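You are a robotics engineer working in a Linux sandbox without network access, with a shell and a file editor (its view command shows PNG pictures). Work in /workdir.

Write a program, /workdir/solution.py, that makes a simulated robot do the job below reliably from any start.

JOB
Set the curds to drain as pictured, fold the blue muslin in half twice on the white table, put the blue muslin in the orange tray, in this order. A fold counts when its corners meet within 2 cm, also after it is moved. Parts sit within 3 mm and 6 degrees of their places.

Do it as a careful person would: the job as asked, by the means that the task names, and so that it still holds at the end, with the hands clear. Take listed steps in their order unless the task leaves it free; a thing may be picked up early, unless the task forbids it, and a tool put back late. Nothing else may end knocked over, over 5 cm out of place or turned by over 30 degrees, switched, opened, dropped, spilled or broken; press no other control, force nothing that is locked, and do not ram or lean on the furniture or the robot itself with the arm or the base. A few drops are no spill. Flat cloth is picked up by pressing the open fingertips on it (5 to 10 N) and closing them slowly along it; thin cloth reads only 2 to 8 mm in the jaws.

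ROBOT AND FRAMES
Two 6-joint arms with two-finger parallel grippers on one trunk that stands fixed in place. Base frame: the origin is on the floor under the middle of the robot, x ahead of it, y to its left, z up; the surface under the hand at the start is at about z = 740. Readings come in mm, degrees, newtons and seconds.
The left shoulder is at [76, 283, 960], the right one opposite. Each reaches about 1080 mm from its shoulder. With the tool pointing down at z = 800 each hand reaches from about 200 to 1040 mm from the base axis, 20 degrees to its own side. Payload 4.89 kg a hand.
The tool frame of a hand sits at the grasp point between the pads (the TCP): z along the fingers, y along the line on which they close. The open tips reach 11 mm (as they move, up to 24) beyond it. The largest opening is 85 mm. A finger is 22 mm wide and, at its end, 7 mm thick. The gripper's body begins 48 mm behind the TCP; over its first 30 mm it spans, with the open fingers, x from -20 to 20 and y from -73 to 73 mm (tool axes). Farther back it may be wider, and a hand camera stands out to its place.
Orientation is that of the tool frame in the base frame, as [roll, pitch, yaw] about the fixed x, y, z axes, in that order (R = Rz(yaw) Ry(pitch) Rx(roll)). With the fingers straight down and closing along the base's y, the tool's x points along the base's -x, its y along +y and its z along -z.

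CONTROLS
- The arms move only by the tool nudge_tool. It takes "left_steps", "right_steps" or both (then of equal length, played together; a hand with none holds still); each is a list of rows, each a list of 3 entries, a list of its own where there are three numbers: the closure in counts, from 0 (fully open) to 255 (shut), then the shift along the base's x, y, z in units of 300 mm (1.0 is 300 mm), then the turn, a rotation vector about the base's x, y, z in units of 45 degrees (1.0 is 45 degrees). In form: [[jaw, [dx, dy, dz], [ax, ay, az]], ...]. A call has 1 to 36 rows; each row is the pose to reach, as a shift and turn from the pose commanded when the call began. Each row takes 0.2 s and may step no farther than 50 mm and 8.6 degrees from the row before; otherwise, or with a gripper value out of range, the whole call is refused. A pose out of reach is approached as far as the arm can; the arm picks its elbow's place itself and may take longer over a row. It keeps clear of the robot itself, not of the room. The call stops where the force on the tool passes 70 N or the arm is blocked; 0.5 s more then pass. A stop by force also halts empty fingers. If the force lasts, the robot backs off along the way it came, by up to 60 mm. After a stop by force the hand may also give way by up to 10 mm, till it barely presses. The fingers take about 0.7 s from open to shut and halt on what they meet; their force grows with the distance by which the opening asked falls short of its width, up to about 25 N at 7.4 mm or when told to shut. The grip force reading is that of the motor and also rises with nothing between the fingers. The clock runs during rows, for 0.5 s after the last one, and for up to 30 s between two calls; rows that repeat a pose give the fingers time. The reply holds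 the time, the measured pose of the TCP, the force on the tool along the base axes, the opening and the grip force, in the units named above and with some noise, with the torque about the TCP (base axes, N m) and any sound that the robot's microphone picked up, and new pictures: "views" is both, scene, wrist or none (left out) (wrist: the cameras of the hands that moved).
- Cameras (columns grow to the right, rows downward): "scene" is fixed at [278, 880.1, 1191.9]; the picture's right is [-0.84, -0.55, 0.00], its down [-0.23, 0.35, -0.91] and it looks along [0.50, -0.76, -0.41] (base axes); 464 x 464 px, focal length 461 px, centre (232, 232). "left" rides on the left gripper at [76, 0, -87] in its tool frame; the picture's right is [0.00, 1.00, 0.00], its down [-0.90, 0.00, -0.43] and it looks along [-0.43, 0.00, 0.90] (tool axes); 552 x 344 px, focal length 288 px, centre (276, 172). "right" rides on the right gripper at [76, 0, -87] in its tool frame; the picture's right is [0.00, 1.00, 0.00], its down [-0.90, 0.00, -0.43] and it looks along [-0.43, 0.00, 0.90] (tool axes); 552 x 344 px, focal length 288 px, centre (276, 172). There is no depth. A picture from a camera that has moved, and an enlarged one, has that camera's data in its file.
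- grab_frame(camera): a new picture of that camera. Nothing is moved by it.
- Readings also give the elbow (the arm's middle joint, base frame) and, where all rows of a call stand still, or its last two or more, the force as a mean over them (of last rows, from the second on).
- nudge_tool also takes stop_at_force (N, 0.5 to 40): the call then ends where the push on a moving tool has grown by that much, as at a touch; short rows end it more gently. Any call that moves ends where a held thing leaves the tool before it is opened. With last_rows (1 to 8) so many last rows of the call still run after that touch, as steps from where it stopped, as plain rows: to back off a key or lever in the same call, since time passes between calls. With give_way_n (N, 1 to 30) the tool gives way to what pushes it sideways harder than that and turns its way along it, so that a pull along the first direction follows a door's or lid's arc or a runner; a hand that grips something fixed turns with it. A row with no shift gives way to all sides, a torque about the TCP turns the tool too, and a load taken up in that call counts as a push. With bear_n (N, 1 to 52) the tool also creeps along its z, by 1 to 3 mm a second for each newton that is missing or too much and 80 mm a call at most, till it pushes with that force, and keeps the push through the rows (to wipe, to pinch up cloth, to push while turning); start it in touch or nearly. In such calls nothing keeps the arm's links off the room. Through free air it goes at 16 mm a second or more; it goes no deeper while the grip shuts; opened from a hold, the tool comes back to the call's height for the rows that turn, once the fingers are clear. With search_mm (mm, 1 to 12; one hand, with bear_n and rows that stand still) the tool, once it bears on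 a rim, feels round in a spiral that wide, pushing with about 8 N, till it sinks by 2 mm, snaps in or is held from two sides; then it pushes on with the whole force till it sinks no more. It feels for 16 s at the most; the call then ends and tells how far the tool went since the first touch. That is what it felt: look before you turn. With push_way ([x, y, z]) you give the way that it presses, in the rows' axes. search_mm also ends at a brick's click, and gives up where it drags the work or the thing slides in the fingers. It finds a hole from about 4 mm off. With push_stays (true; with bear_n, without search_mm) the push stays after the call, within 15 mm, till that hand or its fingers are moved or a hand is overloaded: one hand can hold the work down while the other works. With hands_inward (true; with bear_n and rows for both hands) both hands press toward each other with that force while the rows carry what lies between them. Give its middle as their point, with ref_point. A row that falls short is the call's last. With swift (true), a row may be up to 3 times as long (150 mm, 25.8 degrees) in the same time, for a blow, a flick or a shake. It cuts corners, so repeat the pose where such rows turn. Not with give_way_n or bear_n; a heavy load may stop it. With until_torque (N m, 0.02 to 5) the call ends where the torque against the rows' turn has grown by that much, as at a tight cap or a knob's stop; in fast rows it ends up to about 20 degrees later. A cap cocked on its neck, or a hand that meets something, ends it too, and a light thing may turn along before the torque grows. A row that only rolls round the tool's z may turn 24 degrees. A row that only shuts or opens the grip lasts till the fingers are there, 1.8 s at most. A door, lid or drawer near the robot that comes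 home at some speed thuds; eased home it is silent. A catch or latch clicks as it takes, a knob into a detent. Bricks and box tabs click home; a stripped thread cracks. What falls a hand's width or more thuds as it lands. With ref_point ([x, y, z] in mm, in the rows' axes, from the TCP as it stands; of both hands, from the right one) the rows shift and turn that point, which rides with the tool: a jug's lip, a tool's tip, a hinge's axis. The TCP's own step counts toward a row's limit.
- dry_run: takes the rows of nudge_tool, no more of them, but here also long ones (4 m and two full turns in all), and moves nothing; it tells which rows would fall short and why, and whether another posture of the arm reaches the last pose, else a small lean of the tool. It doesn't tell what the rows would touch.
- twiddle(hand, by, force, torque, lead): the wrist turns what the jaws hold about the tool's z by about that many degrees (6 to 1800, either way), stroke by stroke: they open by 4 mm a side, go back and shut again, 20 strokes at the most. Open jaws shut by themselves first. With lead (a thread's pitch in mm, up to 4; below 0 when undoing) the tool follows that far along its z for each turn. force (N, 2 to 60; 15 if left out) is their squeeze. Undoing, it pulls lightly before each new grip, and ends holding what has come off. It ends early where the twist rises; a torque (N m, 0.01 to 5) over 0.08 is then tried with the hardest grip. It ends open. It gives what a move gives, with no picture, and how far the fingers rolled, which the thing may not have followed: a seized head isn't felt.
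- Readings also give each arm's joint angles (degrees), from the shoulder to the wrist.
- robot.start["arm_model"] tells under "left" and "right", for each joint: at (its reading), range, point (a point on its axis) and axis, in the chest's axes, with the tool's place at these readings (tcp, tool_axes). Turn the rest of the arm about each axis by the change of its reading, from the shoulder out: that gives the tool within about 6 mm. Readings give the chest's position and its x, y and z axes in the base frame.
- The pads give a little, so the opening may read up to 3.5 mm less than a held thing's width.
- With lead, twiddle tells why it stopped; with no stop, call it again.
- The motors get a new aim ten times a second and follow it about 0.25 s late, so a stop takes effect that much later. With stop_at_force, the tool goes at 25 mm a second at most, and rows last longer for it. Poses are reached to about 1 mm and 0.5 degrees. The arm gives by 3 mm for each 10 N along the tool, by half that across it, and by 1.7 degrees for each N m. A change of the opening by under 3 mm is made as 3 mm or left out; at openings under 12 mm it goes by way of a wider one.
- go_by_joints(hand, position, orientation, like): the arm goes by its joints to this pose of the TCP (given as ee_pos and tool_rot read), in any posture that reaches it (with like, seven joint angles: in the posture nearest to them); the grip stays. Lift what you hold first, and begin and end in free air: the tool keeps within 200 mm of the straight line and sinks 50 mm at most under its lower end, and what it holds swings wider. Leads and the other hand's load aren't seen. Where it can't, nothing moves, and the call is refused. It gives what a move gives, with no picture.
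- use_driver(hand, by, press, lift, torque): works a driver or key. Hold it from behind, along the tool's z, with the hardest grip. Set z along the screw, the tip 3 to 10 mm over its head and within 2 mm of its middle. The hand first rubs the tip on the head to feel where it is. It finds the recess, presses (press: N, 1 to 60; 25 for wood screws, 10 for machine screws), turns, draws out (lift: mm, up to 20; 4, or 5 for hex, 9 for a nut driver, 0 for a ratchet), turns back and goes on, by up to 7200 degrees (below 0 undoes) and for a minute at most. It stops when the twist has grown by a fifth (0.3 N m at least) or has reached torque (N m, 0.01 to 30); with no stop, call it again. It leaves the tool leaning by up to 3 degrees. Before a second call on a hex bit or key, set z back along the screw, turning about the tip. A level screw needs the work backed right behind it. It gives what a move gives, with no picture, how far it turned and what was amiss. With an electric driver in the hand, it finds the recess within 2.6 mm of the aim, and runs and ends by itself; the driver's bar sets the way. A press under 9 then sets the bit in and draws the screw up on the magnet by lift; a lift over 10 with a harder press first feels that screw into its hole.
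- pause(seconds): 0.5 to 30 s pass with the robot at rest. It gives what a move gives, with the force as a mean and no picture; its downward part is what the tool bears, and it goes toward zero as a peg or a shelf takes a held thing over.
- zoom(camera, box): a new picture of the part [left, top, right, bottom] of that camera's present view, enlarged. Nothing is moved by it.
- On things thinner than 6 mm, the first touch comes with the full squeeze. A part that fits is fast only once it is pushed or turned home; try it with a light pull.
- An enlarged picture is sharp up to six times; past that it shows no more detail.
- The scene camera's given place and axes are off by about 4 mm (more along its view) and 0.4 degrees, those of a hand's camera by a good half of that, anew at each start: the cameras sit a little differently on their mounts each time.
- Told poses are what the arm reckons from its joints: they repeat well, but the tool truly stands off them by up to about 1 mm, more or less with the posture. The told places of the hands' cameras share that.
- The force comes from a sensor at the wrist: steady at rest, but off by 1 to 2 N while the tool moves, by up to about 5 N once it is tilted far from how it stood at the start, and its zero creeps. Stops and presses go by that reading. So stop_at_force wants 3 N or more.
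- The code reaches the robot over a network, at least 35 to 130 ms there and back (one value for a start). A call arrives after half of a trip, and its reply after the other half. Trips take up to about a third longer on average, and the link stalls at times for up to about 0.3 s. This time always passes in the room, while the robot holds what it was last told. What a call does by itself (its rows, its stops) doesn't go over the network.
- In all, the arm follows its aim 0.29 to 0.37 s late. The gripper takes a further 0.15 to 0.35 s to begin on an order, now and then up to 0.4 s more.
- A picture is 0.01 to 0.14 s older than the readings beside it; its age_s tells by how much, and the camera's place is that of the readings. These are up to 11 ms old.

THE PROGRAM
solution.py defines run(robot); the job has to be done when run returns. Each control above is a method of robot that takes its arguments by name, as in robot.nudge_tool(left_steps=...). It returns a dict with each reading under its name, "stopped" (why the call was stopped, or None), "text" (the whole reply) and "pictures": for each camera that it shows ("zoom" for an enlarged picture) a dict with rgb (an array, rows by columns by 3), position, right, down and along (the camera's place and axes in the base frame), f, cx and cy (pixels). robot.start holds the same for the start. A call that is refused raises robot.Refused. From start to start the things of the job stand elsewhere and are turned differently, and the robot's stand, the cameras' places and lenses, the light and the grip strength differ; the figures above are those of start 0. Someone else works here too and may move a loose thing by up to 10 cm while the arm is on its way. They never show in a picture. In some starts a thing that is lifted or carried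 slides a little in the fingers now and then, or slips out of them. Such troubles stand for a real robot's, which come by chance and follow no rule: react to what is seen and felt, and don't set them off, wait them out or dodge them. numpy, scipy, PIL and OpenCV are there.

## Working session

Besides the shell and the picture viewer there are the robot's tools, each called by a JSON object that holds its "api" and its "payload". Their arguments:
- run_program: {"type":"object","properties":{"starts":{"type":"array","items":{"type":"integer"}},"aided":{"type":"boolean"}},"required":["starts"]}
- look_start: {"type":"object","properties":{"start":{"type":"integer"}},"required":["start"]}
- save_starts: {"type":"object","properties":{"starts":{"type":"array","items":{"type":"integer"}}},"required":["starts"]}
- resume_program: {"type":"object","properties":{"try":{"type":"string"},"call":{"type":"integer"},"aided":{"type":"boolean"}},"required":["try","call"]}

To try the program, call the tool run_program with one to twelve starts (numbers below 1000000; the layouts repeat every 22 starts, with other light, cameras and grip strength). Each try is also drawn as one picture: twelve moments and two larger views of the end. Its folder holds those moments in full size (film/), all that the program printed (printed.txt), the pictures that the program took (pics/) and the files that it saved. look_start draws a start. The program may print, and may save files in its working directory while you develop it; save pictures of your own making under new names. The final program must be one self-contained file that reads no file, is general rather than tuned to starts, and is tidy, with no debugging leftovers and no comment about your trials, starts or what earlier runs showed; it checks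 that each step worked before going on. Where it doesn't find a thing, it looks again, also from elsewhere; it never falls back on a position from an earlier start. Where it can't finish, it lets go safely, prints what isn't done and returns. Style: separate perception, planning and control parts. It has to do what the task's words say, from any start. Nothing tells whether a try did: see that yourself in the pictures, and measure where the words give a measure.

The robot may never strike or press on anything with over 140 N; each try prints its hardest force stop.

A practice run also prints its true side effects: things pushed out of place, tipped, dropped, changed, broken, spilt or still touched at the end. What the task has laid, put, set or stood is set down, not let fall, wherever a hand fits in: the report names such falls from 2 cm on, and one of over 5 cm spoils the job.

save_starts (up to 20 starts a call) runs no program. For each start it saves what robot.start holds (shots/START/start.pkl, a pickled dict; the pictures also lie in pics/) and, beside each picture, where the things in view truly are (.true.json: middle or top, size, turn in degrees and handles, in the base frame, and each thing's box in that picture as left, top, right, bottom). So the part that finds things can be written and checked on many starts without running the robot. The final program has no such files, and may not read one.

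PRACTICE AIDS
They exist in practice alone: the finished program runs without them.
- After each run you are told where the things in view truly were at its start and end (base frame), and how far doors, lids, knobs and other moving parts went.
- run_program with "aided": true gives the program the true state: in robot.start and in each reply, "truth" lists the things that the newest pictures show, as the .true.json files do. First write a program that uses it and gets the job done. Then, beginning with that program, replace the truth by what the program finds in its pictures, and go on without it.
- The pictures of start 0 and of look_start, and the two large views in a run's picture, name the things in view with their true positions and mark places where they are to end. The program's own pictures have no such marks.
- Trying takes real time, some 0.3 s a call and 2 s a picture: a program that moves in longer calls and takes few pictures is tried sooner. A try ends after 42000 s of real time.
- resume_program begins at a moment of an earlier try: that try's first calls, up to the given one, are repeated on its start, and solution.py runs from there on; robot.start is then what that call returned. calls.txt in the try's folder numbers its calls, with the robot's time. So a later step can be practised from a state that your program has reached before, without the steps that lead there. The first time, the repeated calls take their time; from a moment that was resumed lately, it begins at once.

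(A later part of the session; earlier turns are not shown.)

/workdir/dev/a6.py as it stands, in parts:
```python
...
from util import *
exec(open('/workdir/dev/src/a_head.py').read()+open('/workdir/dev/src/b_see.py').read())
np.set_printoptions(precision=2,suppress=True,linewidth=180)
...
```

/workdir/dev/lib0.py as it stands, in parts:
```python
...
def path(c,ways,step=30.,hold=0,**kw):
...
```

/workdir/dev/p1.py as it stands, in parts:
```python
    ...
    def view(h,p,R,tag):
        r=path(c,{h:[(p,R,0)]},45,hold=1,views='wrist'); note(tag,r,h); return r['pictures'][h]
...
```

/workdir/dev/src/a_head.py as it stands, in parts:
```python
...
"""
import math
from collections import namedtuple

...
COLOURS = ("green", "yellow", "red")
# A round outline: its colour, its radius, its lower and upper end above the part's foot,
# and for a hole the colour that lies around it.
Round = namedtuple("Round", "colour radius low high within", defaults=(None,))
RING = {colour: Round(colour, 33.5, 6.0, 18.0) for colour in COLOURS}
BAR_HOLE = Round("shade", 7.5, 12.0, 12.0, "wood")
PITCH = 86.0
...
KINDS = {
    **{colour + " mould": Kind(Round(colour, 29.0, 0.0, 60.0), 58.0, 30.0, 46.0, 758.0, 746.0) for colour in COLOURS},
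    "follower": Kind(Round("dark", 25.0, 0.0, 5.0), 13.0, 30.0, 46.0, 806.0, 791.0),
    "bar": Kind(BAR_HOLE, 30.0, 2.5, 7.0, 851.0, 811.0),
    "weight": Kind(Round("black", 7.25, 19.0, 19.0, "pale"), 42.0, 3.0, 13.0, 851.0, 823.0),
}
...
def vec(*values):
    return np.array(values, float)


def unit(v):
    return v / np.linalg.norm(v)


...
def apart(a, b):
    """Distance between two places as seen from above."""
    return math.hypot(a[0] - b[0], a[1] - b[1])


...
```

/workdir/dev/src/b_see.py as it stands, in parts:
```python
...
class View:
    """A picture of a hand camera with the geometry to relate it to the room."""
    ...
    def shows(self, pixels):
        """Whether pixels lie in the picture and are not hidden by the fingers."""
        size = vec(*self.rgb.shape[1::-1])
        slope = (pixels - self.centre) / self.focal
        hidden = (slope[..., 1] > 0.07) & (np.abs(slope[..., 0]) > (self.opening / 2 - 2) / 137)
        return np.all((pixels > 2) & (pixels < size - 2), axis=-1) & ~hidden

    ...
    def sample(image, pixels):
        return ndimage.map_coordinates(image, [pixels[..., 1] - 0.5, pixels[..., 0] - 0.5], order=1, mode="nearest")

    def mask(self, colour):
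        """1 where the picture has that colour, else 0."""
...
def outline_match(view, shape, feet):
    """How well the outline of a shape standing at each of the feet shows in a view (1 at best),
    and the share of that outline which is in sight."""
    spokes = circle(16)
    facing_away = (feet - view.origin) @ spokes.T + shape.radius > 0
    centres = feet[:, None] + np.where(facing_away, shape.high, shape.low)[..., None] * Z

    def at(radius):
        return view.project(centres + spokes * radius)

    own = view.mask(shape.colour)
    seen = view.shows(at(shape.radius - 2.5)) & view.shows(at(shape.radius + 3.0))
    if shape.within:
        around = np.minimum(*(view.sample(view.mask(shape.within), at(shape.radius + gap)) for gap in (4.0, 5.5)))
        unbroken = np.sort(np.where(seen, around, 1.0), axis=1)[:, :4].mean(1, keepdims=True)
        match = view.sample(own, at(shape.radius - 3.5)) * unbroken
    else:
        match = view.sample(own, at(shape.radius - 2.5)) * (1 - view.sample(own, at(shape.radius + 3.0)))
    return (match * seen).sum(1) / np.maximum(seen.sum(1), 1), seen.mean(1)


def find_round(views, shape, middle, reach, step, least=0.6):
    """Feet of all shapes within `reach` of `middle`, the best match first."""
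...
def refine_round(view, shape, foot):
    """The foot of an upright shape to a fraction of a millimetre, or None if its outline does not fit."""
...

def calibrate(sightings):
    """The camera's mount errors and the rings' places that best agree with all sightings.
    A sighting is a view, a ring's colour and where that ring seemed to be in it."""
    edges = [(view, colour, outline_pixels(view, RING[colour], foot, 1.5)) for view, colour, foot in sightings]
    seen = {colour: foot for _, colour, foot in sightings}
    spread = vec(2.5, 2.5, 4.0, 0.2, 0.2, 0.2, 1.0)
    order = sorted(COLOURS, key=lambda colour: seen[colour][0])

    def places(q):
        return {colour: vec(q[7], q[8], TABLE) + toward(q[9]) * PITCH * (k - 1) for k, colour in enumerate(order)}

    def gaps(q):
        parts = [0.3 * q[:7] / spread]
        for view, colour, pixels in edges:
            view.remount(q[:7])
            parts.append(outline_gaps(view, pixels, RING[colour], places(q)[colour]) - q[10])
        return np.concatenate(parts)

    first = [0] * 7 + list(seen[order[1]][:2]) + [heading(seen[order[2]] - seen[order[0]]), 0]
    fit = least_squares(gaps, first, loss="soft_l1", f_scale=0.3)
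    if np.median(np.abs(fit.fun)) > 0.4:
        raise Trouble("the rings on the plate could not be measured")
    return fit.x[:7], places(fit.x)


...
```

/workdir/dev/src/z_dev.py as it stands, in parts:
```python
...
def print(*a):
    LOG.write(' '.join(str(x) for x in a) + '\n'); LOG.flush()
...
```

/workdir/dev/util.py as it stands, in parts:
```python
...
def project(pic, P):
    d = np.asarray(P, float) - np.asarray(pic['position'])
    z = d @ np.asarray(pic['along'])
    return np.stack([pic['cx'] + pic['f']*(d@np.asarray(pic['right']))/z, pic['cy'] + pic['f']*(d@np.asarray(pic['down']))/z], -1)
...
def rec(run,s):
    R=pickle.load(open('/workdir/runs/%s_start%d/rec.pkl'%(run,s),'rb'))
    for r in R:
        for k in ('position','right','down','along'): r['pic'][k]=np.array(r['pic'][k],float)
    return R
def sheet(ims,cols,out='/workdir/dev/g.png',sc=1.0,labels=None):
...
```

View /workdir/dev/g.png

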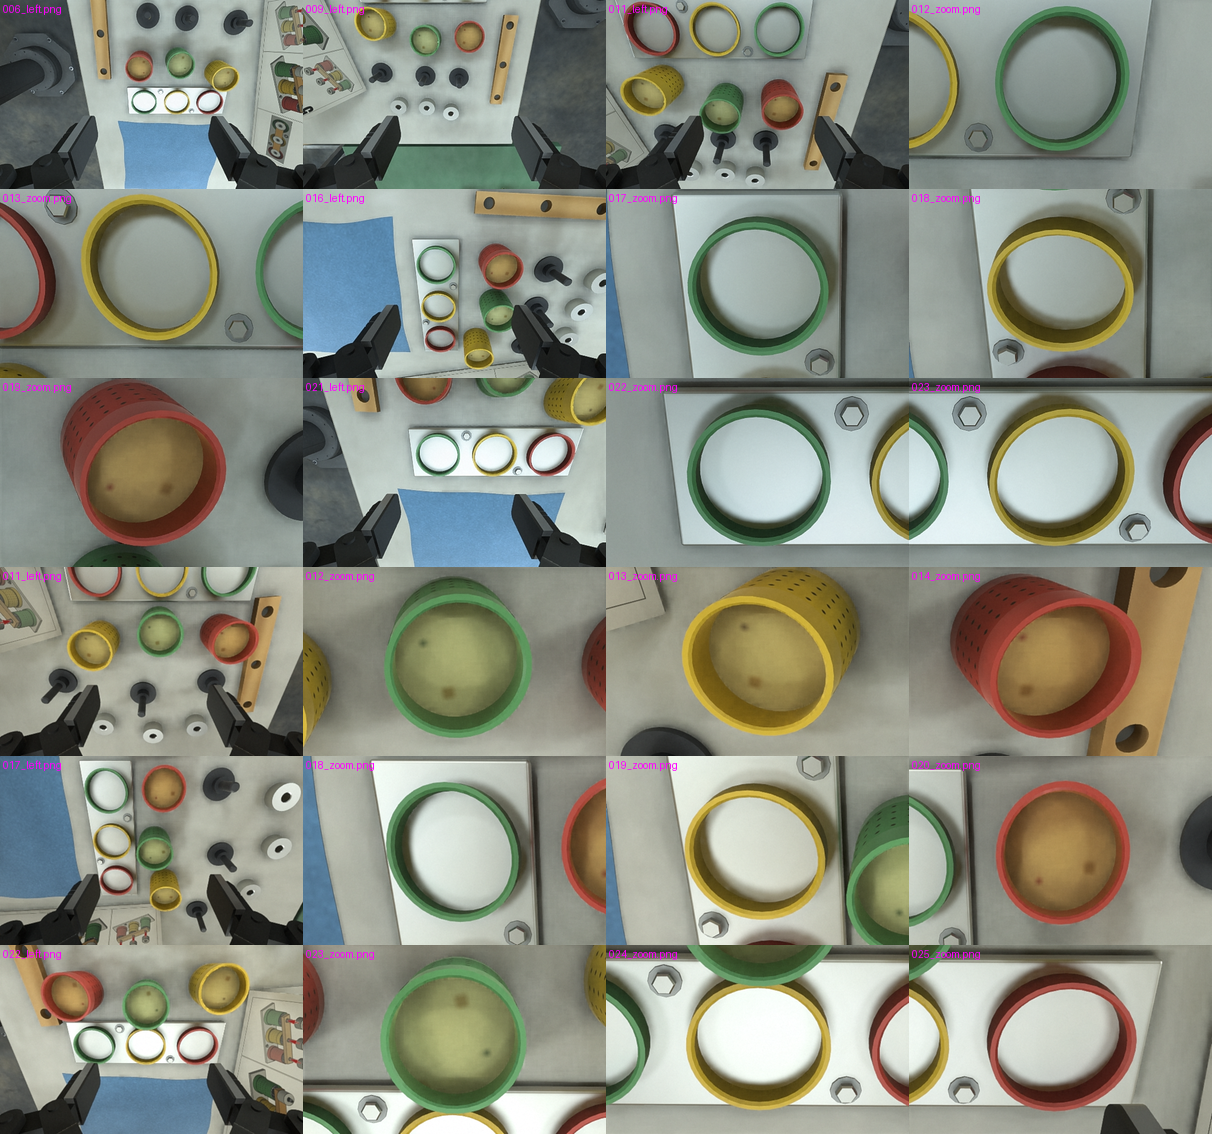

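```bash
cd /workdir; cat > dev/a2.py <<'EOF'
import sys; sys.path.insert(0,'/workdir/dev')
from util import *
R=rec('018',5); ids=[1,2,3,10,11,13,14,15,25,26,27,29,30,31,39]
sheet([R[i]['pic']['rgb'] for i in ids],3,sc=0.8,labels=[R[i]['tag'] for i in ids])
EOF
python3 dev/a2.py; grep -v '^KEEP\|SHARP\|DOWN\|PUSH' runs/018_start0/log.txt | grep -A9 'PART' | grep -v '^--' | cut -c1-125 | sed -n 1,60p
```

```text
PART green mould [850. 190. 740.] [850. 190. 740.] Grasp(pick_yaw=np.float64(0.0), place_yaw=np.float64(0.0), lean=np.float64
#26 30.4 left [849.5, 190.0, 823.7] [-179.9, 0.1, -180.0] F [-0.5, 1.1, 0.7] w 70.4 0.1  
#27 32.4 left [849.7, 191.2, 790.2] [179.6, -0.2, -180.0] F [-0.7, 0.0, 0.6] w 70.4 0.0  
#28 33.9 left [849.6, 191.3, 790.2] [179.7, -0.2, 180.0] F [-1.3, 0.4, 0.6] w 57.6 22.2  
   T green curd mould [851, 191, 770] -96.0 tilt 0
#30 35.0 left [850.1, 190.3, 823.5] [-179.9, 0.0, 180.0] F [-0.5, 0.1, -1.3] w 57.6 21.9  
   T green curd mould [851, 190, 803] -96.0 tilt 0
#32 36.9 left [758.1, 104.3, 823.5] [-179.9, 0.0, 180.0] F [-0.4, 0.8, -1.1] w 57.6 22.3  
   T green curd mould [759, 104, 803] -96.0 tilt 0
#34 38.2 left [758.9, 105.6, 816.0] [179.8, 0.4, 180.0] F [-0.6, 0.5, -1.4] w 57.6 21.6  
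PART yellow mould [937.5 200.  740. ] [937.5 200.  740. ] Grasp(pick_yaw=np.float64(0.0), place_yaw=np.float64(0.0), lean=np.
#43 47.7 left [936.2, 200.1, 824.7] [-179.9, 3.3, -180.0] F [-0.7, 0.8, 0.7] w 70.0 0.1  
#44 49.8 left [936.0, 199.8, 790.2] [-179.9, 3.3, -180.0] F [-0.6, 0.4, 0.3] w 70.0 0.1  
#45 51.2 left [936.1, 199.9, 790.6] [179.7, 3.1, 180.0] F [-0.7, 1.2, 1.4] w 58.1 23.4  
   T yellow curd mould [937, 200, 770] -91.0 tilt 0
#47 52.4 left [936.0, 199.8, 823.7] [-179.6, 2.9, -180.0] F [-0.4, 0.7, -1.9] w 58.1 23.0  
   T yellow curd mould [937, 200, 803] -91.0 tilt 1
#49 54.3 left [843.2, 104.8, 824.4] [179.9, 2.8, 180.0] F [-0.4, -0.1, -1.5] w 58.1 24.0  
   T yellow curd mould [844, 105, 804] -91.0 tilt 0
#51 55.4 left [844.3, 105.6, 816.3] [-179.9, 3.5, 180.0] F [-0.6, 0.4, -0.6] w 58.1 23.2  
PART red mould [652.5 107.5 740. ] [652.5 107.5 740. ] Grasp(pick_yaw=np.float64(0.0), place_yaw=np.float64(0.0), lean=np.flo
#60 64.9 left [650.7, 107.3, 824.8] [180.0, 6.0, -179.9] F [-0.4, 0.4, -0.3] w 70.4 0.0  
#61 66.9 left [651.0, 107.3, 790.9] [-179.9, 6.2, -179.7] F [-0.6, 0.1, 0.4] w 70.4 0.1  
#62 68.4 left [650.9, 107.3, 790.9] [-179.9, 6.2, 179.8] F [-0.8, 0.7, 0.4] w 58.1 22.8  
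#64 69.7 left [651.2, 107.4, 873.2] [180.0, 5.7, -179.7] F [-0.9, 0.4, -1.5] w 58.1 23.2  
   T red curd mould [652, 107, 852] -90.0 tilt 1
#66 72.7 left [930.0, 105.7, 872.5] [180.0, 6.0, 179.8] F [-0.8, 0.9, -1.4] w 58.1 22.9  
   T red curd mould [931, 106, 852] -90.0 tilt 0
   T red curd mould [931, 106, 851] -90.0 tilt 0
#68 74.2 left [929.9, 106.0, 816.9] [179.8, 6.2, -179.8] F [-0.7, 0.3, -1.1] w 58.1 22.6  
PART follower [887.5 332.5 740. ] [887.5 330.  740. ] Grasp(pick_yaw=np.float64(0.0), place_yaw=np.float64(0.0), lean=np.floa
#77 83.9 left [886.8, 330.8, 831.0] [-179.9, 9.3, -180.0] F [-1.0, 0.7, -0.4] w 25.3 0.0  
#78 85.9 left [885.6, 331.3, 795.6] [179.7, 8.9, 180.0] F [-0.8, -0.3, 0.1] w 25.3 0.1  
#79 87.4 left [885.6, 331.2, 795.5] [179.7, 8.9, 180.0] F [-0.2, 0.0, 0.4] w 12.8 22.3  
#81 88.7 left [885.7, 331.5, 879.0] [-179.9, 9.1, -180.0] F [-0.7, -0.1, -0.9] w 12.8 21.8  
   T stemmed follower [889, 331, 853] -89.0 tilt 0
#83 91.2 left [928.5, 105.1, 878.7] [-179.8, 9.0, -179.9] F [-1.1, 0.6, -0.1] w 12.8 22.0  
   T stemmed follower [931, 105, 853] -89.0 tilt 0
#85 92.4 left [929.5, 105.6, 870.0] [-179.8, 9.0, -179.9] F [-0.9, 0.4, -0.6] w 12.8 21.6  
   T stemmed follower [932, 106, 844] -89.0 tilt 0
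PART follower [787.5 322.5 740. ] [787.5 322.5 740. ] Grasp(pick_yaw=np.float64(0.0), place_yaw=np.float64(0.0), lean=np.floa
#94 102.9 left [786.9, 322.0, 829.2] [179.7, 0.2, 179.9] F [-0.8, 0.5, 0.3] w 25.3 0.0  
#95 105.0 left [786.2, 322.7, 794.4] [-180.0, -0.2, 179.9] F [-0.3, 0.5, 0.6] w 25.3 0.1  
#96 106.4 left [786.2, 322.9, 795.4] [-180.0, -0.2, 179.9] F [-0.6, 0.5, 0.8] w 12.8 22.1  
#98 107.7 left [786.4, 322.8, 876.7] [180.0, -0.1, -179.6] F [-0.4, 1.0, 0.1] w 12.8 22.6  
   T stemmed follower [787, 323, 851] -84.0 tilt 0
#100 110.2 left [844.6, 106.1, 876.9] [-179.7, 0.2, 179.9] F [-0.3, 0.7, 0.0] w 12.8 22.7  
   T stemmed follower [846, 106, 852] -85.0 tilt 0
   T stemmed follower [846, 106, 852] -85.0 tilt 1
#102 111.3 left [843.8, 105.3, 869.9] [179.9, -0.1, 179.9] F [-0.5, 0.9, 0.3] w 12.8 22.3  
PART follower [772.5 215.  740. ] [772.5 215.  740. ] Grasp(pick_yaw=np.float64(0.0), place_yaw=np.float64(0.0), lean=np.floa
#111 121.2 left [772.0, 215.3, 829.2] [-180.0, 0.3, 179.8] F [-0.6, 0.2, 0.8] w 25.3 0.1  
#112 123.3 left [771.5, 214.7, 794.6] [-179.8, -0.2, 179.8] F [-0.1, 0.9, 0.6] w 25.3 0.0  
#113 124.7 left [771.5, 214.7, 794.7] [-179.8, -0.1, 179.8] F [-0.3, 0.9, 0.6] w 12.8 22.1  
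   T stemmed follower [772, 214, 770] -77.0 tilt 0
#115 126.0 left [772.0, 214.7, 877.5] [179.8, -0.2, -179.7] F [-0.3, 0.6, -0.1] w 12.8 22.3  
   T stemmed follower [773, 215, 853] -77.0 tilt 0
#117 127.8 left [758.2, 105.2, 876.3] [-179.7, 0.1, 179.8] F [-0.1, 0.7, 0.0] w 12.8 22.6  
   T stemmed follower [759, 105, 852] -77.0 tilt 0
#119 128.9 left [758.2, 105.3, 870.2] [-179.8, 0.1, 179.8] F [-0.6, 0.7, 0.6] w 12.8 21.9  
```

View /workdir/dev/g.png

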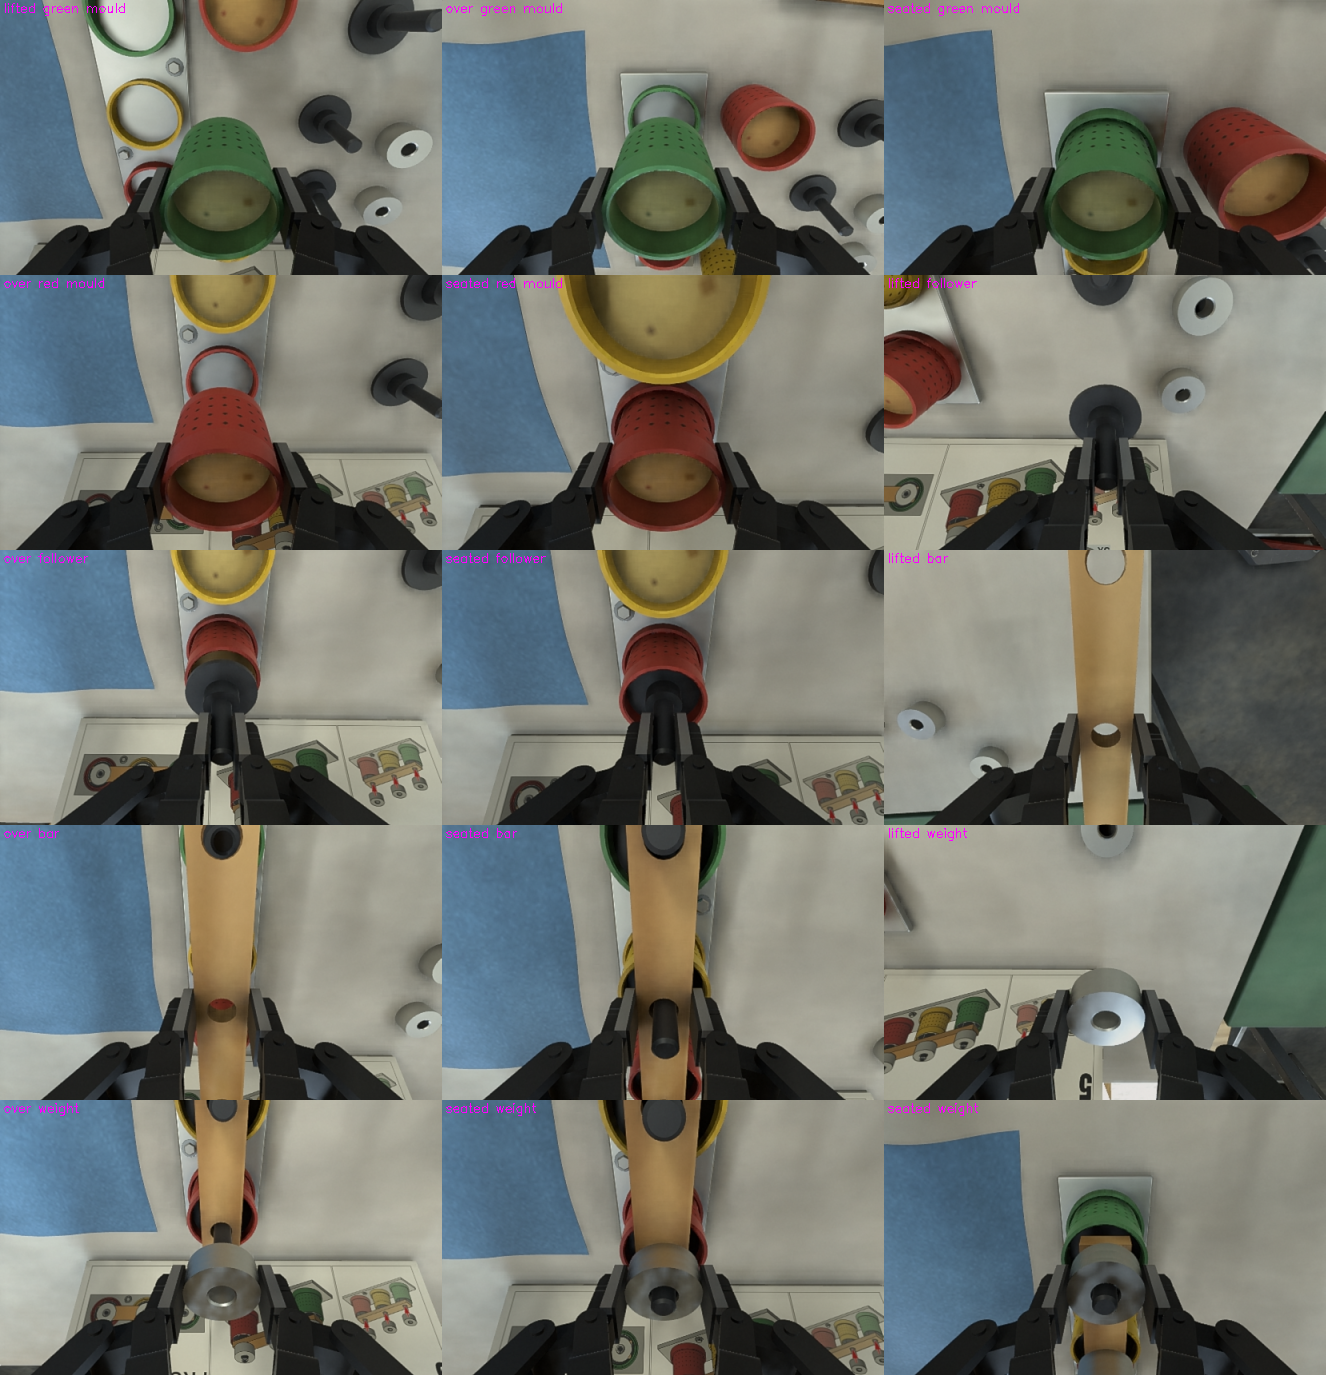

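```bash
cd /workdir; python3 - <<'EOF'
p='/workdir/dev/src/a_head.py'; s=open(p).read()
s=s.replace('''# and for a hole the colour that lies around it.
Round = namedtuple("Round", "colour radius low high within", defaults=(None,))
RING = {colour: Round(colour, 33.5, 6.0, 18.0) for colour in COLOURS}''','''# for a hole the colour that lies around it, and whether the pale ground shows through its middle.
Round = namedtuple("Round", "colour radius low high within hollow", defaults=(None, False))
RING = {colour: Round(colour, 33.5, 8.0, 18.0, hollow=True) for colour in COLOURS}''')
s=s.replace("758.0, 746.0)","758.0, 748.0)").replace("806.0, 791.0)","808.0, 792.0)").replace("851.0, 811.0","852.0, 811.0").replace("851.0, 823.0","852.0, 823.0")
open(p,'w').write(s)
p='/workdir/dev/src/b_see.py'; s=open(p).read()
s=s.replace('''        match = view.sample(own, at(shape.radius - 2.5)) * (1 - view.sample(own, at(shape.radius + 3.0)))
''','''        core = view.sample(view.mask("pale"), at(shape.radius / 4)).mean(1, keepdims=True)
        match = view.sample(own, at(shape.radius - 2.0)) * (1 - view.sample(own, at(shape.radius + 3.0)))
        match *= core if shape.hollow else 1 - core
''')
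s=s.replace('''def calibrate(''','''def find_plate(view, middle, reach):
    """The three rings in their row on the plate, by colour, or None."""
    found = [find_round([view], RING[colour], middle, reach, 2.0, 0.25)[:3] for colour in COLOURS]
    rows = []
    for trio in itertools.product(*found):
        spans = sorted(apart(a[0], b[0]) for a, b in itertools.combinations(trio, 2))
        if np.abs(np.array(spans) - vec(1, 1, 2) * PITCH).max() < 7:
            rows.append((sum(score for _, score in trio), [foot for foot, _ in trio]))
    return dict(zip(COLOURS, max(rows, key=lambda row: row[0])[1])) if rows else None


def calibrate(''')
open(p,'w').write(s)
p='/workdir/dev/src/a_head.py'; s=open(p).read(); s=s.replace("import math\n","import itertools\nimport math\n"); open(p,'w').write(s)
EOF
cat > dev/a8.py <<'EOF'
import sys; sys.path.insert(0,'/workdir/dev')
from util import *
exec(''.join(open(f).read() for f in sorted(glob.glob('/workdir/dev/src/[a-x]_*.py'))))
np.set_printoptions(precision=2,suppress=True,linewidth=180)
for low in (8.0,):
  RING={c:Round(c,33.5,low,18.0,hollow=True) for c in COLOURS}
  for s in range(12):
    R={r['tag']:r for r in rec('017',s)}; line=''
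    for t in ('S1','S2','S4','C1','C2','C3'):
        v=View(R[t]['pic'],85); P=find_plate(v,vec(830,250,740),290)
        line+=' %s:%s'%(t,'-' if P is None else '%.0f'%max(apart(P[c],(759+86*k,105)) for k,c in enumerate(COLOURS)))
    v=View(R['S2']['pic'],85); line+=str(np.array([outline_match(v,RING[c],find_round([v],RING[c],vec(759+86*k,105,740),10,2,0.01)[0][0][None])[0][0] for k,c in enumerate(COLOURS)]))
    sight=[]
    for tag in ('C2','C3','C1'):
        for k,col in enumerate(COLOURS):
            z=View(R[tag+'r%d'%k]['pic'],85); p=refine_round(z,RING[col],find_round([View(R[tag]['pic'],85)],RING[col],vec(759+86*k,105,740),12,1.5,0.3)[0][0]); sight.append((z,col,p))
    m,P=calibrate(sight)
    print(s,line,m,P['yellow'][:2])
EOF
python3 dev/a8.py
```

```text
0  S1:- S2:1 S4:- C1:1 C2:3 C3:1[0.98 0.96 0.9 ] [ 0.19 -1.75 -1.34  0.38 -0.2   0.05  0.87] [844.44 105.41]
1  S1:- S2:5 S4:- C1:3 C2:3 C3:3[0.63 0.55 0.84] [ 1.32 -0.05  1.22  0.11 -0.26  0.04  0.52] [844.39 105.12]
2  S1:- S2:3 S4:- C1:1 C2:1 C3:1[0.72 0.68 0.84] [ 0.64 -0.77 -0.78  0.21  0.23 -0.21  1.62] [845.06 105.05]
3  S1:- S2:3 S4:- C1:1 C2:3 C3:3[0.65 0.55 0.74] [-1.79 -0.33 -5.07 -0.03  0.03 -0.09  1.45] [845.33 104.81]
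4  S1:- S2:4 S4:- C1:5 C2:3 C3:4[0.69 0.62 0.71] [ 2.53 -3.79 -2.79  0.48 -0.04 -0.01  2.32] [845.38 104.29]
5  S1:- S2:3 S4:- C1:5 C2:3 C3:5[0.73 0.57 0.81] [-0.79 -3.2  -6.92 -0.02 -0.06  0.14  1.44] [845.09 105.66]
6  S1:- S2:3 S4:- C1:3 C2:3 C3:3[0.52 0.75 0.86] [-1.88  0.59 -5.24 -0.04 -0.06  0.4   0.83] [845.29 104.8 ]
7  S1:- S2:3 S4:- C1:3 C2:3 C3:3[0.79 0.82 0.91] [-1.8   0.05 -2.67 -0.14  0.07  0.35  0.3 ] [845.35 104.82]
8  S1:- S2:4 S4:- C1:4 C2:5 C3:3[0.86 0.85 0.66] [-1.33  3.62  5.45 -0.26  0.02 -0.06 -0.56] [844.82 104.96]
9  S1:- S2:5 S4:- C1:4 C2:3 C3:3[0.72 0.69 0.46] [-0.11  0.07 -9.1  -0.14 -0.11  0.23  0.95] [844.72 105.82]
10  S1:- S2:4 S4:- C1:3 C2:1 C3:3[0.81 0.77 0.8 ] [ 0.4  -2.22 -1.82  0.11  0.09 -0.28  1.97] [845.28 104.74]
11  S1:- S2:3 S4:- C1:5 C2:3 C3:3[0.44 0.38 0.48] [-2.07 -0.46  5.35  0.02 -0.09  0.03  0.08] [844.97 104.71]
```

```bash
cd /workdir; sed -i 's/Round(colour, 33.5, 8.0, 18.0, hollow=True)/Round(colour, 33.5, 8.0, 20.0, hollow=True)/; s/758.0, 748.0)/760.0, 748.0)/' dev/src/a_head.py
cat > dev/src/c1_held.py <<'EOF'
def arc(radius, height, first, last, along=0.0):
    """Points of a level circle and their tangents; 0 degrees is the side that faces the hand's camera."""
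    angles = np.radians(np.linspace(first, last, max(6, round(radius * abs(last - first) / 130))))
    spokes = np.stack([np.cos(angles), np.sin(angles), 0 * angles], 1)
    return np.hstack([spokes * radius + vec(along, 0, height), np.cross(Z, spokes)])


def line(start, end, count):
    return np.hstack([np.linspace(start, end, count), np.tile(unit(np.subtract(end, start)), (count, 1))])


def held_edges(kind):
    """The edges of a part that the hand's camera sees while it is held, with x toward the camera."""
    if kind == "follower":
        edges = [arc(25, 0, -75, 75), arc(25, 5, 75, 135), arc(25, 5, -135, -75), arc(6.5, 58.5, 120, 240)]
    elif kind == "weight":
        edges = [arc(21, 20, -170, 180), arc(21, 0, -70, 70), arc(8.25, 20, -170, 180), arc(7.25, 19, -170, 180)]
    elif kind == "bar":
        edges = [line((100, y, 12), (-50, y, 12), 24) for y in (-15, 15)]
        edges += [arc(7.5, 12, first, first + 170, along) for along in (0, PITCH) for first in (0, 180)]
    else:
        edges = [arc(29, 60, 85, 275), arc(26, 58.5, -60, 60), arc(26, 44, 130, 230), arc(29, 0, -60, 60)]
        edges += [line((11, y, 3), (11, y, 27), 10) for y in (-26.8, 26.8)]
    return np.vstack(edges)


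def measure_held(view, kind, foot, ahead):
    """How a held part sits in the fingers, and how well that fits the picture (1 at best).
    If it sat as meant, it would stand upright at `foot`; `ahead` is the level direction away from the camera.
    The result is its shift ahead, its shift up, and its tilt about the closing axis at the pads."""
    frame = np.stack([-ahead, -np.cross(Z, ahead), Z])
    pads = KINDS[kind].pads * Z
    edges = held_edges(kind)
    unhidden = (np.abs(edges[:, 1]) < view.opening / 2 + 1.5) | view.shows(view.project(foot + edges[:, :3] @ frame))
    edges = edges[unhidden]
    brightness = np.log(view.rgb + 25)
    size = vec(*view.rgb.shape[1::-1])

    def slopes(blur):
        smooth = cv2.GaussianBlur(brightness, (0, 0), blur)
        du, dv = (cv2.Sobel(smooth, -1, *order) * blur for order in ((1, 0), (0, 1)))
        return [(a * b).mean(2) for a, b in ((du, du), (du, dv), (dv, dv))]

    def scores(seats, tensor):
        tilts = Rotation.from_rotvec(-seats[:, 2:] * Y, degrees=True).as_matrix().transpose(0, 2, 1)
        points = foot + ((edges[:, :3] - pads) @ tilts + pads + (seats[:, 1:2] * Z - seats[:, :1] * X)[:, None]) @ frame
        pixels = view.project(points)
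        run = view.project(points + edges[:, 3:] @ tilts @ frame) - pixels
        tu, tv = np.moveaxis(run / np.linalg.norm(run, axis=-1, keepdims=True), -1, 0)
        uu, uv, vv = (view.sample(part, pixels) for part in tensor)
        across = np.maximum(uu * tv * tv - 2 * uv * tu * tv + vv * tu * tu, 0)
        strength = np.maximum(np.sqrt(across) - 2 * np.sqrt(np.maximum(uu + vv - across, 0)), 0)
        inside = np.all((pixels > 1) & (pixels < size - 1), axis=-1)
        return (inside * strength / (strength + 0.35)).sum(1) / np.maximum(inside.sum(1), 0.85 * len(edges))

    def grid(*ticks):
        return np.stack(np.meshgrid(*ticks), -1).reshape(-1, 3)

    seats = grid(np.arange(-12, 12.1, 1.5), np.arange(-18, 4.6, 1.5), np.arange(-18, 18.1, 3))
    seats = seats[np.argsort(-scores(seats, slopes(2.2)))[:12]]
    fine = slopes(1.0)
    for step in (0.75, 0.4, 0.2):
        near = np.arange(-2, 3) * step
        seats = np.unique((seats[:, None] + grid(near, near, 2 * near)).reshape(-1, 3).round(3), axis=0)
        score = scores(seats, fine)
        seats = seats[np.argsort(-score)[:12]]
    return seats[0], score.max()


EOF
mv dev/src/c1_held.py dev/src/c_held.py
cat > dev/a9.py <<'EOF'
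import sys; sys.path.insert(0,'/workdir/dev')
from util import *
exec(''.join(open(f).read() for f in sorted(glob.glob('/workdir/dev/src/[a-x]_*.py'))))
np.set_printoptions(precision=1,suppress=True,linewidth=180)
NM={'green curd mould':'green mould','yellow curd mould':'yellow mould','red curd mould':'red mould','stemmed follower':'follower','ring weight':'weight','pressing bar':'bar'}
for s in map(int,sys.argv[2:]):
    line_=''
    for r in rec(sys.argv[1],s):
        tag,kind=r['tag'].split(' ',1)
        if tag=='seated': print(s,kind,line_); line_=''; continue
        m=r['mount']['left'].copy()
        if sys.argv[1]=='018': m[2]-=2
        v=View(r['pic'],r['opening'],m); p,R=r['pose']['left']; foot=p+R@r['more'][0]
        ahead=unit(np.cross(R[:,1],Z)); seat,sc=measure_held(v,kind,foot,ahead)
        line_+=' %s %s %.2f'%(tag[0],seat,sc)
EOF
time python3 dev/a9.py 018 0 5
```

```text
0 green mould  g [ 0.6 -1.7 -0.3] 0.58 l [ 0.5 -1.3 -0.1] 0.50 o [ 0.6 -1.7 -0.3] 0.53
0 yellow mould  g [ 0.6 -1.5  0.3] 0.59 l [ 0.4 -1.6  0.3] 0.59 o [ 1.  -1.7  0.1] 0.55
0 red mould  g [ 0.6 -1.4  0.3] 0.61 l [-0.7 -1.4 -1.1] 0.66 o [ 0.6 -1.9  0.4] 0.57
0 follower  g [-0.4  0.8 -1.2] 0.79 l [ 0.   0.4 -1.1] 0.81 o [-0.2  0.2 -1.9] 0.56
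0 follower  g [-1.3  0.6 -1.9] 0.81 l [-2.5  1.6 -3.4] 0.85 o [ 2.5 -9.4 10. ] 0.66
0 follower  g [-0.9  0.9 -1.5] 0.79 l [-2.8  2.2 -3. ] 0.85 o [-14.7 -20.7   7. ] 0.62
0 bar  g [ 1.7 -0.8  0.3] 0.56 l [ 1.3 -0.3 -0.7] 0.61 o [ 1.3 -4.3 -0.8] 0.49
0 weight  g [ 0.  -0.8 -0.4] 0.51 l [ 0.3 -0.3  1.1] 0.52 o [ 0.3 -5.4  0.1] 0.52
0 weight  g [ 1.4 -1.4 -0.1] 0.46 l [ 0.9 -0.5  0.7] 0.50 o [-12.2 -20.3  17.6] 0.15
0 weight  g [-0.2 -0.9  0.5] 0.52 l [-0.2 -1.2 -0.3] 0.49 o [ 0.4 -2.1 -0.4] 0.50
5 green mould  g [ 1.4 -2.5  0. ] 0.54 l [ 1.1 -2.   0. ] 0.63 o [ 2.1 -3.   0.4] 0.56
5 yellow mould  g [ 2.1 -2.9  0.4] 0.57 l [ 1.9 -2.8  0.3] 0.59 o [ 1.9 -3.   0. ] 0.57
5 red mould  g [ 2.1 -1.6  0.4] 0.62 l [ 2.2 -1.9  0.3] 0.61 o [ 2.2 -1.3  0.4] 0.58
5 follower  g [-0.6 -1.5 -1.2] 0.76 l [-2.1 -0.7 -2.7] 0.83 o [-4.8  1.1  4.1] 0.66
5 follower  g [-0.7 -0.4 -1.8] 0.81 l [-0.6 -0.3 -1.9] 0.83 o [ 4.3 -6.3 12.7] 0.67
5 follower  g [-1.2  0.3 -1.8] 0.81 l [ 1.8 -3.3  0.7] 0.80 o [-3.2  2.2  5.2] 0.64
5 bar  g [ 1.3 -2.4 -0.3] 0.53 l [ 0.8 -2.2  0.3] 0.59 o [ 1.3 -2.1 -0.3] 0.54
5 weight  g [ 1.2 -0.9  0.1] 0.56 l [ 1.1 -0.9  0. ] 0.60 o [ 1.7 -1.5 -0.1] 0.48
5 weight  g [ 0.3 -0.9  0.1] 0.50 l [ 0.8 -1.1  0.8] 0.54 o [ 1.1 -1.7  0.4] 0.51
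5 weight  g [ 0.6 -1.9  0. ] 0.61 l [ 0.4 -1.4  0.8] 0.61 o [ 1.4 -2.3  0. ] 0.63
real	0m21.464s
user	0m19.660s
sys	0m1.800s
```

```bash
cd /workdir; python3 - <<'EOF'
p='/workdir/dev/src/c_held.py'; s=open(p).read()
s=s.replace('''    brightness = np.log(view.rgb + 25)
''','''    image = np.log(view.rgb + 25) if kind != "follower" else np.dstack([view.mask("dark")] * 2) * 0.5
''').replace("cv2.GaussianBlur(brightness,","cv2.GaussianBlur(image,")
s=s.replace('''        return (inside * strength / (strength + 0.35)).sum(1) / np.maximum(inside.sum(1), 0.85 * len(edges))''','''        match = (inside * strength / (strength + 0.35)).sum(1) / np.maximum(inside.sum(1), 0.85 * len(edges))
        return match - np.abs(seats) @ vec(0.008, 0.003, 0.008)''')
open(p,'w').write(s)
EOF
python3 dev/a9.py 018 0 5 | grep 'follower\|weight'; grep -v '^KEEP\|SHARP\|DOWN\|PUSH' runs/018_start0/log.txt | grep -A13 'PART bar\|PART weight' | grep -v '^--' | grep 'T \|PART\|^#' | cut -c1-75 | sed -n '4,12p;18,26p;44,52p'
```

```text
0 follower  g [0.2 0.3 0. ] 0.70 l [ 0.6  0.  -0.7] 0.70 o [0.6 1.  0. ] 0.60
0 follower  g [ 0.  -0.6 -0.4] 0.72 l [ 0.  -0.9 -1.1] 0.70 o [0.6 0.9 0. ] 0.58
0 follower  g [ 0.   0.  -0.4] 0.70 l [ 0.  -0.6 -0.4] 0.71 o [-0.8 -0.2  0. ] 0.41
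0 weight  g [ 0.  -0.8  0. ] 0.50 l [ 0.4 -0.2  0.4] 0.51 o [ 0.2 -5.3  0. ] 0.50
0 weight  g [ 0.8 -0.6  0. ] 0.45 l [ 0.6 -0.2  0. ] 0.50 o [0.3 2.6 0. ] 0.07
0 weight  g [ 0.  -1.1  0. ] 0.51 l [-0.4 -1.1  0. ] 0.49 o [ 0.1 -1.6  0. ] 0.49
5 follower  g [ 0.  -1.6  0. ] 0.69 l [ 0.1 -1.9  0. ] 0.68 o [ 0.  -1.6  0. ] 0.69
5 follower  g [ 0.  -0.7 -0.7] 0.71 l [ 0.  -0.5 -1.5] 0.69 o [ 0.  -0.9  0. ] 0.59
5 follower  g [ 0.  -0.7  0. ] 0.71 l [ 1.4 -3.   0. ] 0.68 o [-0.3 -0.1  0. ] 0.55
5 weight  g [ 0.8 -0.4  0. ] 0.55 l [ 0.6 -0.2  0. ] 0.59 o [ 1.5 -1.3  0. ] 0.46
5 weight  g [ 0.  -0.4  0. ] 0.49 l [ 0.3 -0.7  0.3] 0.53 o [ 0.9 -1.6  0.4] 0.49
5 weight  g [ 0.1 -1.3  0. ] 0.60 l [ 0.  -0.8  0.4] 0.60 o [ 1.3 -2.2  0. ] 0.62
#132 144.1 left [678.0, 298.1, 767.2] [179.9, -0.3, 107.4] F [-0.7, 0.5, 0.
#134 145.8 left [678.6, 297.8, 893.5] [179.9, 0.1, 107.4] F [-0.8, 0.1, -0.
   T pressing bar [679, 296, 872] -73.0 tilt 0
#136 148.7 left [844.1, 105.0, 893.3] [-179.6, 0.1, 179.9] F [-0.3, 0.9, -0
   T pressing bar [846, 105, 870] 0.0 tilt 1
#138 149.8 left [844.9, 105.8, 886.1] [-180.0, -0.2, -179.6] F [-0.4, 0.7, 
   T pressing bar [847, 106, 862] 0.0 tilt 0
#139 155.8 left [844.3, 104.9, 840.8] [179.7, 0.2, -179.6] F [-1.4, 0.7, 2.
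   T pressing bar [846, 105, 817] 0.0 tilt 0
#151 167.7 left [950.5, 401.2, 893.5] [-179.8, 8.6, -179.6] F [-1.3, 0.8, -
   T ring weight [953, 401, 877] -81.0 tilt 1
#153 170.6 left [928.1, 106.4, 894.7] [179.8, 9.0, 179.9] F [-1.5, 1.0, -2.
   T ring weight [930, 106, 874] -79.0 tilt 0
   T ring weight [930, 107, 874] -79.0 tilt 0
#155 171.7 left [927.6, 105.6, 886.3] [179.8, 9.0, 179.9] F [-1.3, 0.7, -1.
   T ring weight [930, 106, 866] -79.0 tilt 0
#156 176.3 left [928.8, 105.8, 853.8] [179.9, 9.3, 179.9] F [-1.4, 1.0, 0.4
   T ring weight [931, 106, 833] -79.0 tilt 0
#183 207.8 left [771.6, 420.5, 766.0] [179.7, -0.4, 180.0] F [-0.6, 0.7, 0.
#185 209.6 left [771.2, 420.8, 892.9] [179.9, 0.2, -180.0] F [-0.9, 0.9, -2
   T ring weight [772, 421, 877] -90.0 tilt 1
#187 212.7 left [758.3, 105.4, 893.1] [-179.8, 0.0, -180.0] F [-0.8, 1.1, -
   T ring weight [759, 105, 877] -90.0 tilt 1
#189 213.8 left [758.4, 105.4, 884.6] [-179.8, 0.0, -179.9] F [-0.7, 0.1, -
   T ring weight [759, 105, 869] -90.0 tilt 1
#190 218.6 left [758.9, 104.8, 848.7] [179.9, 0.3, -179.9] F [-1.0, -0.2, 1
   T ring weight [760, 105, 833] -90.0 tilt 0
```

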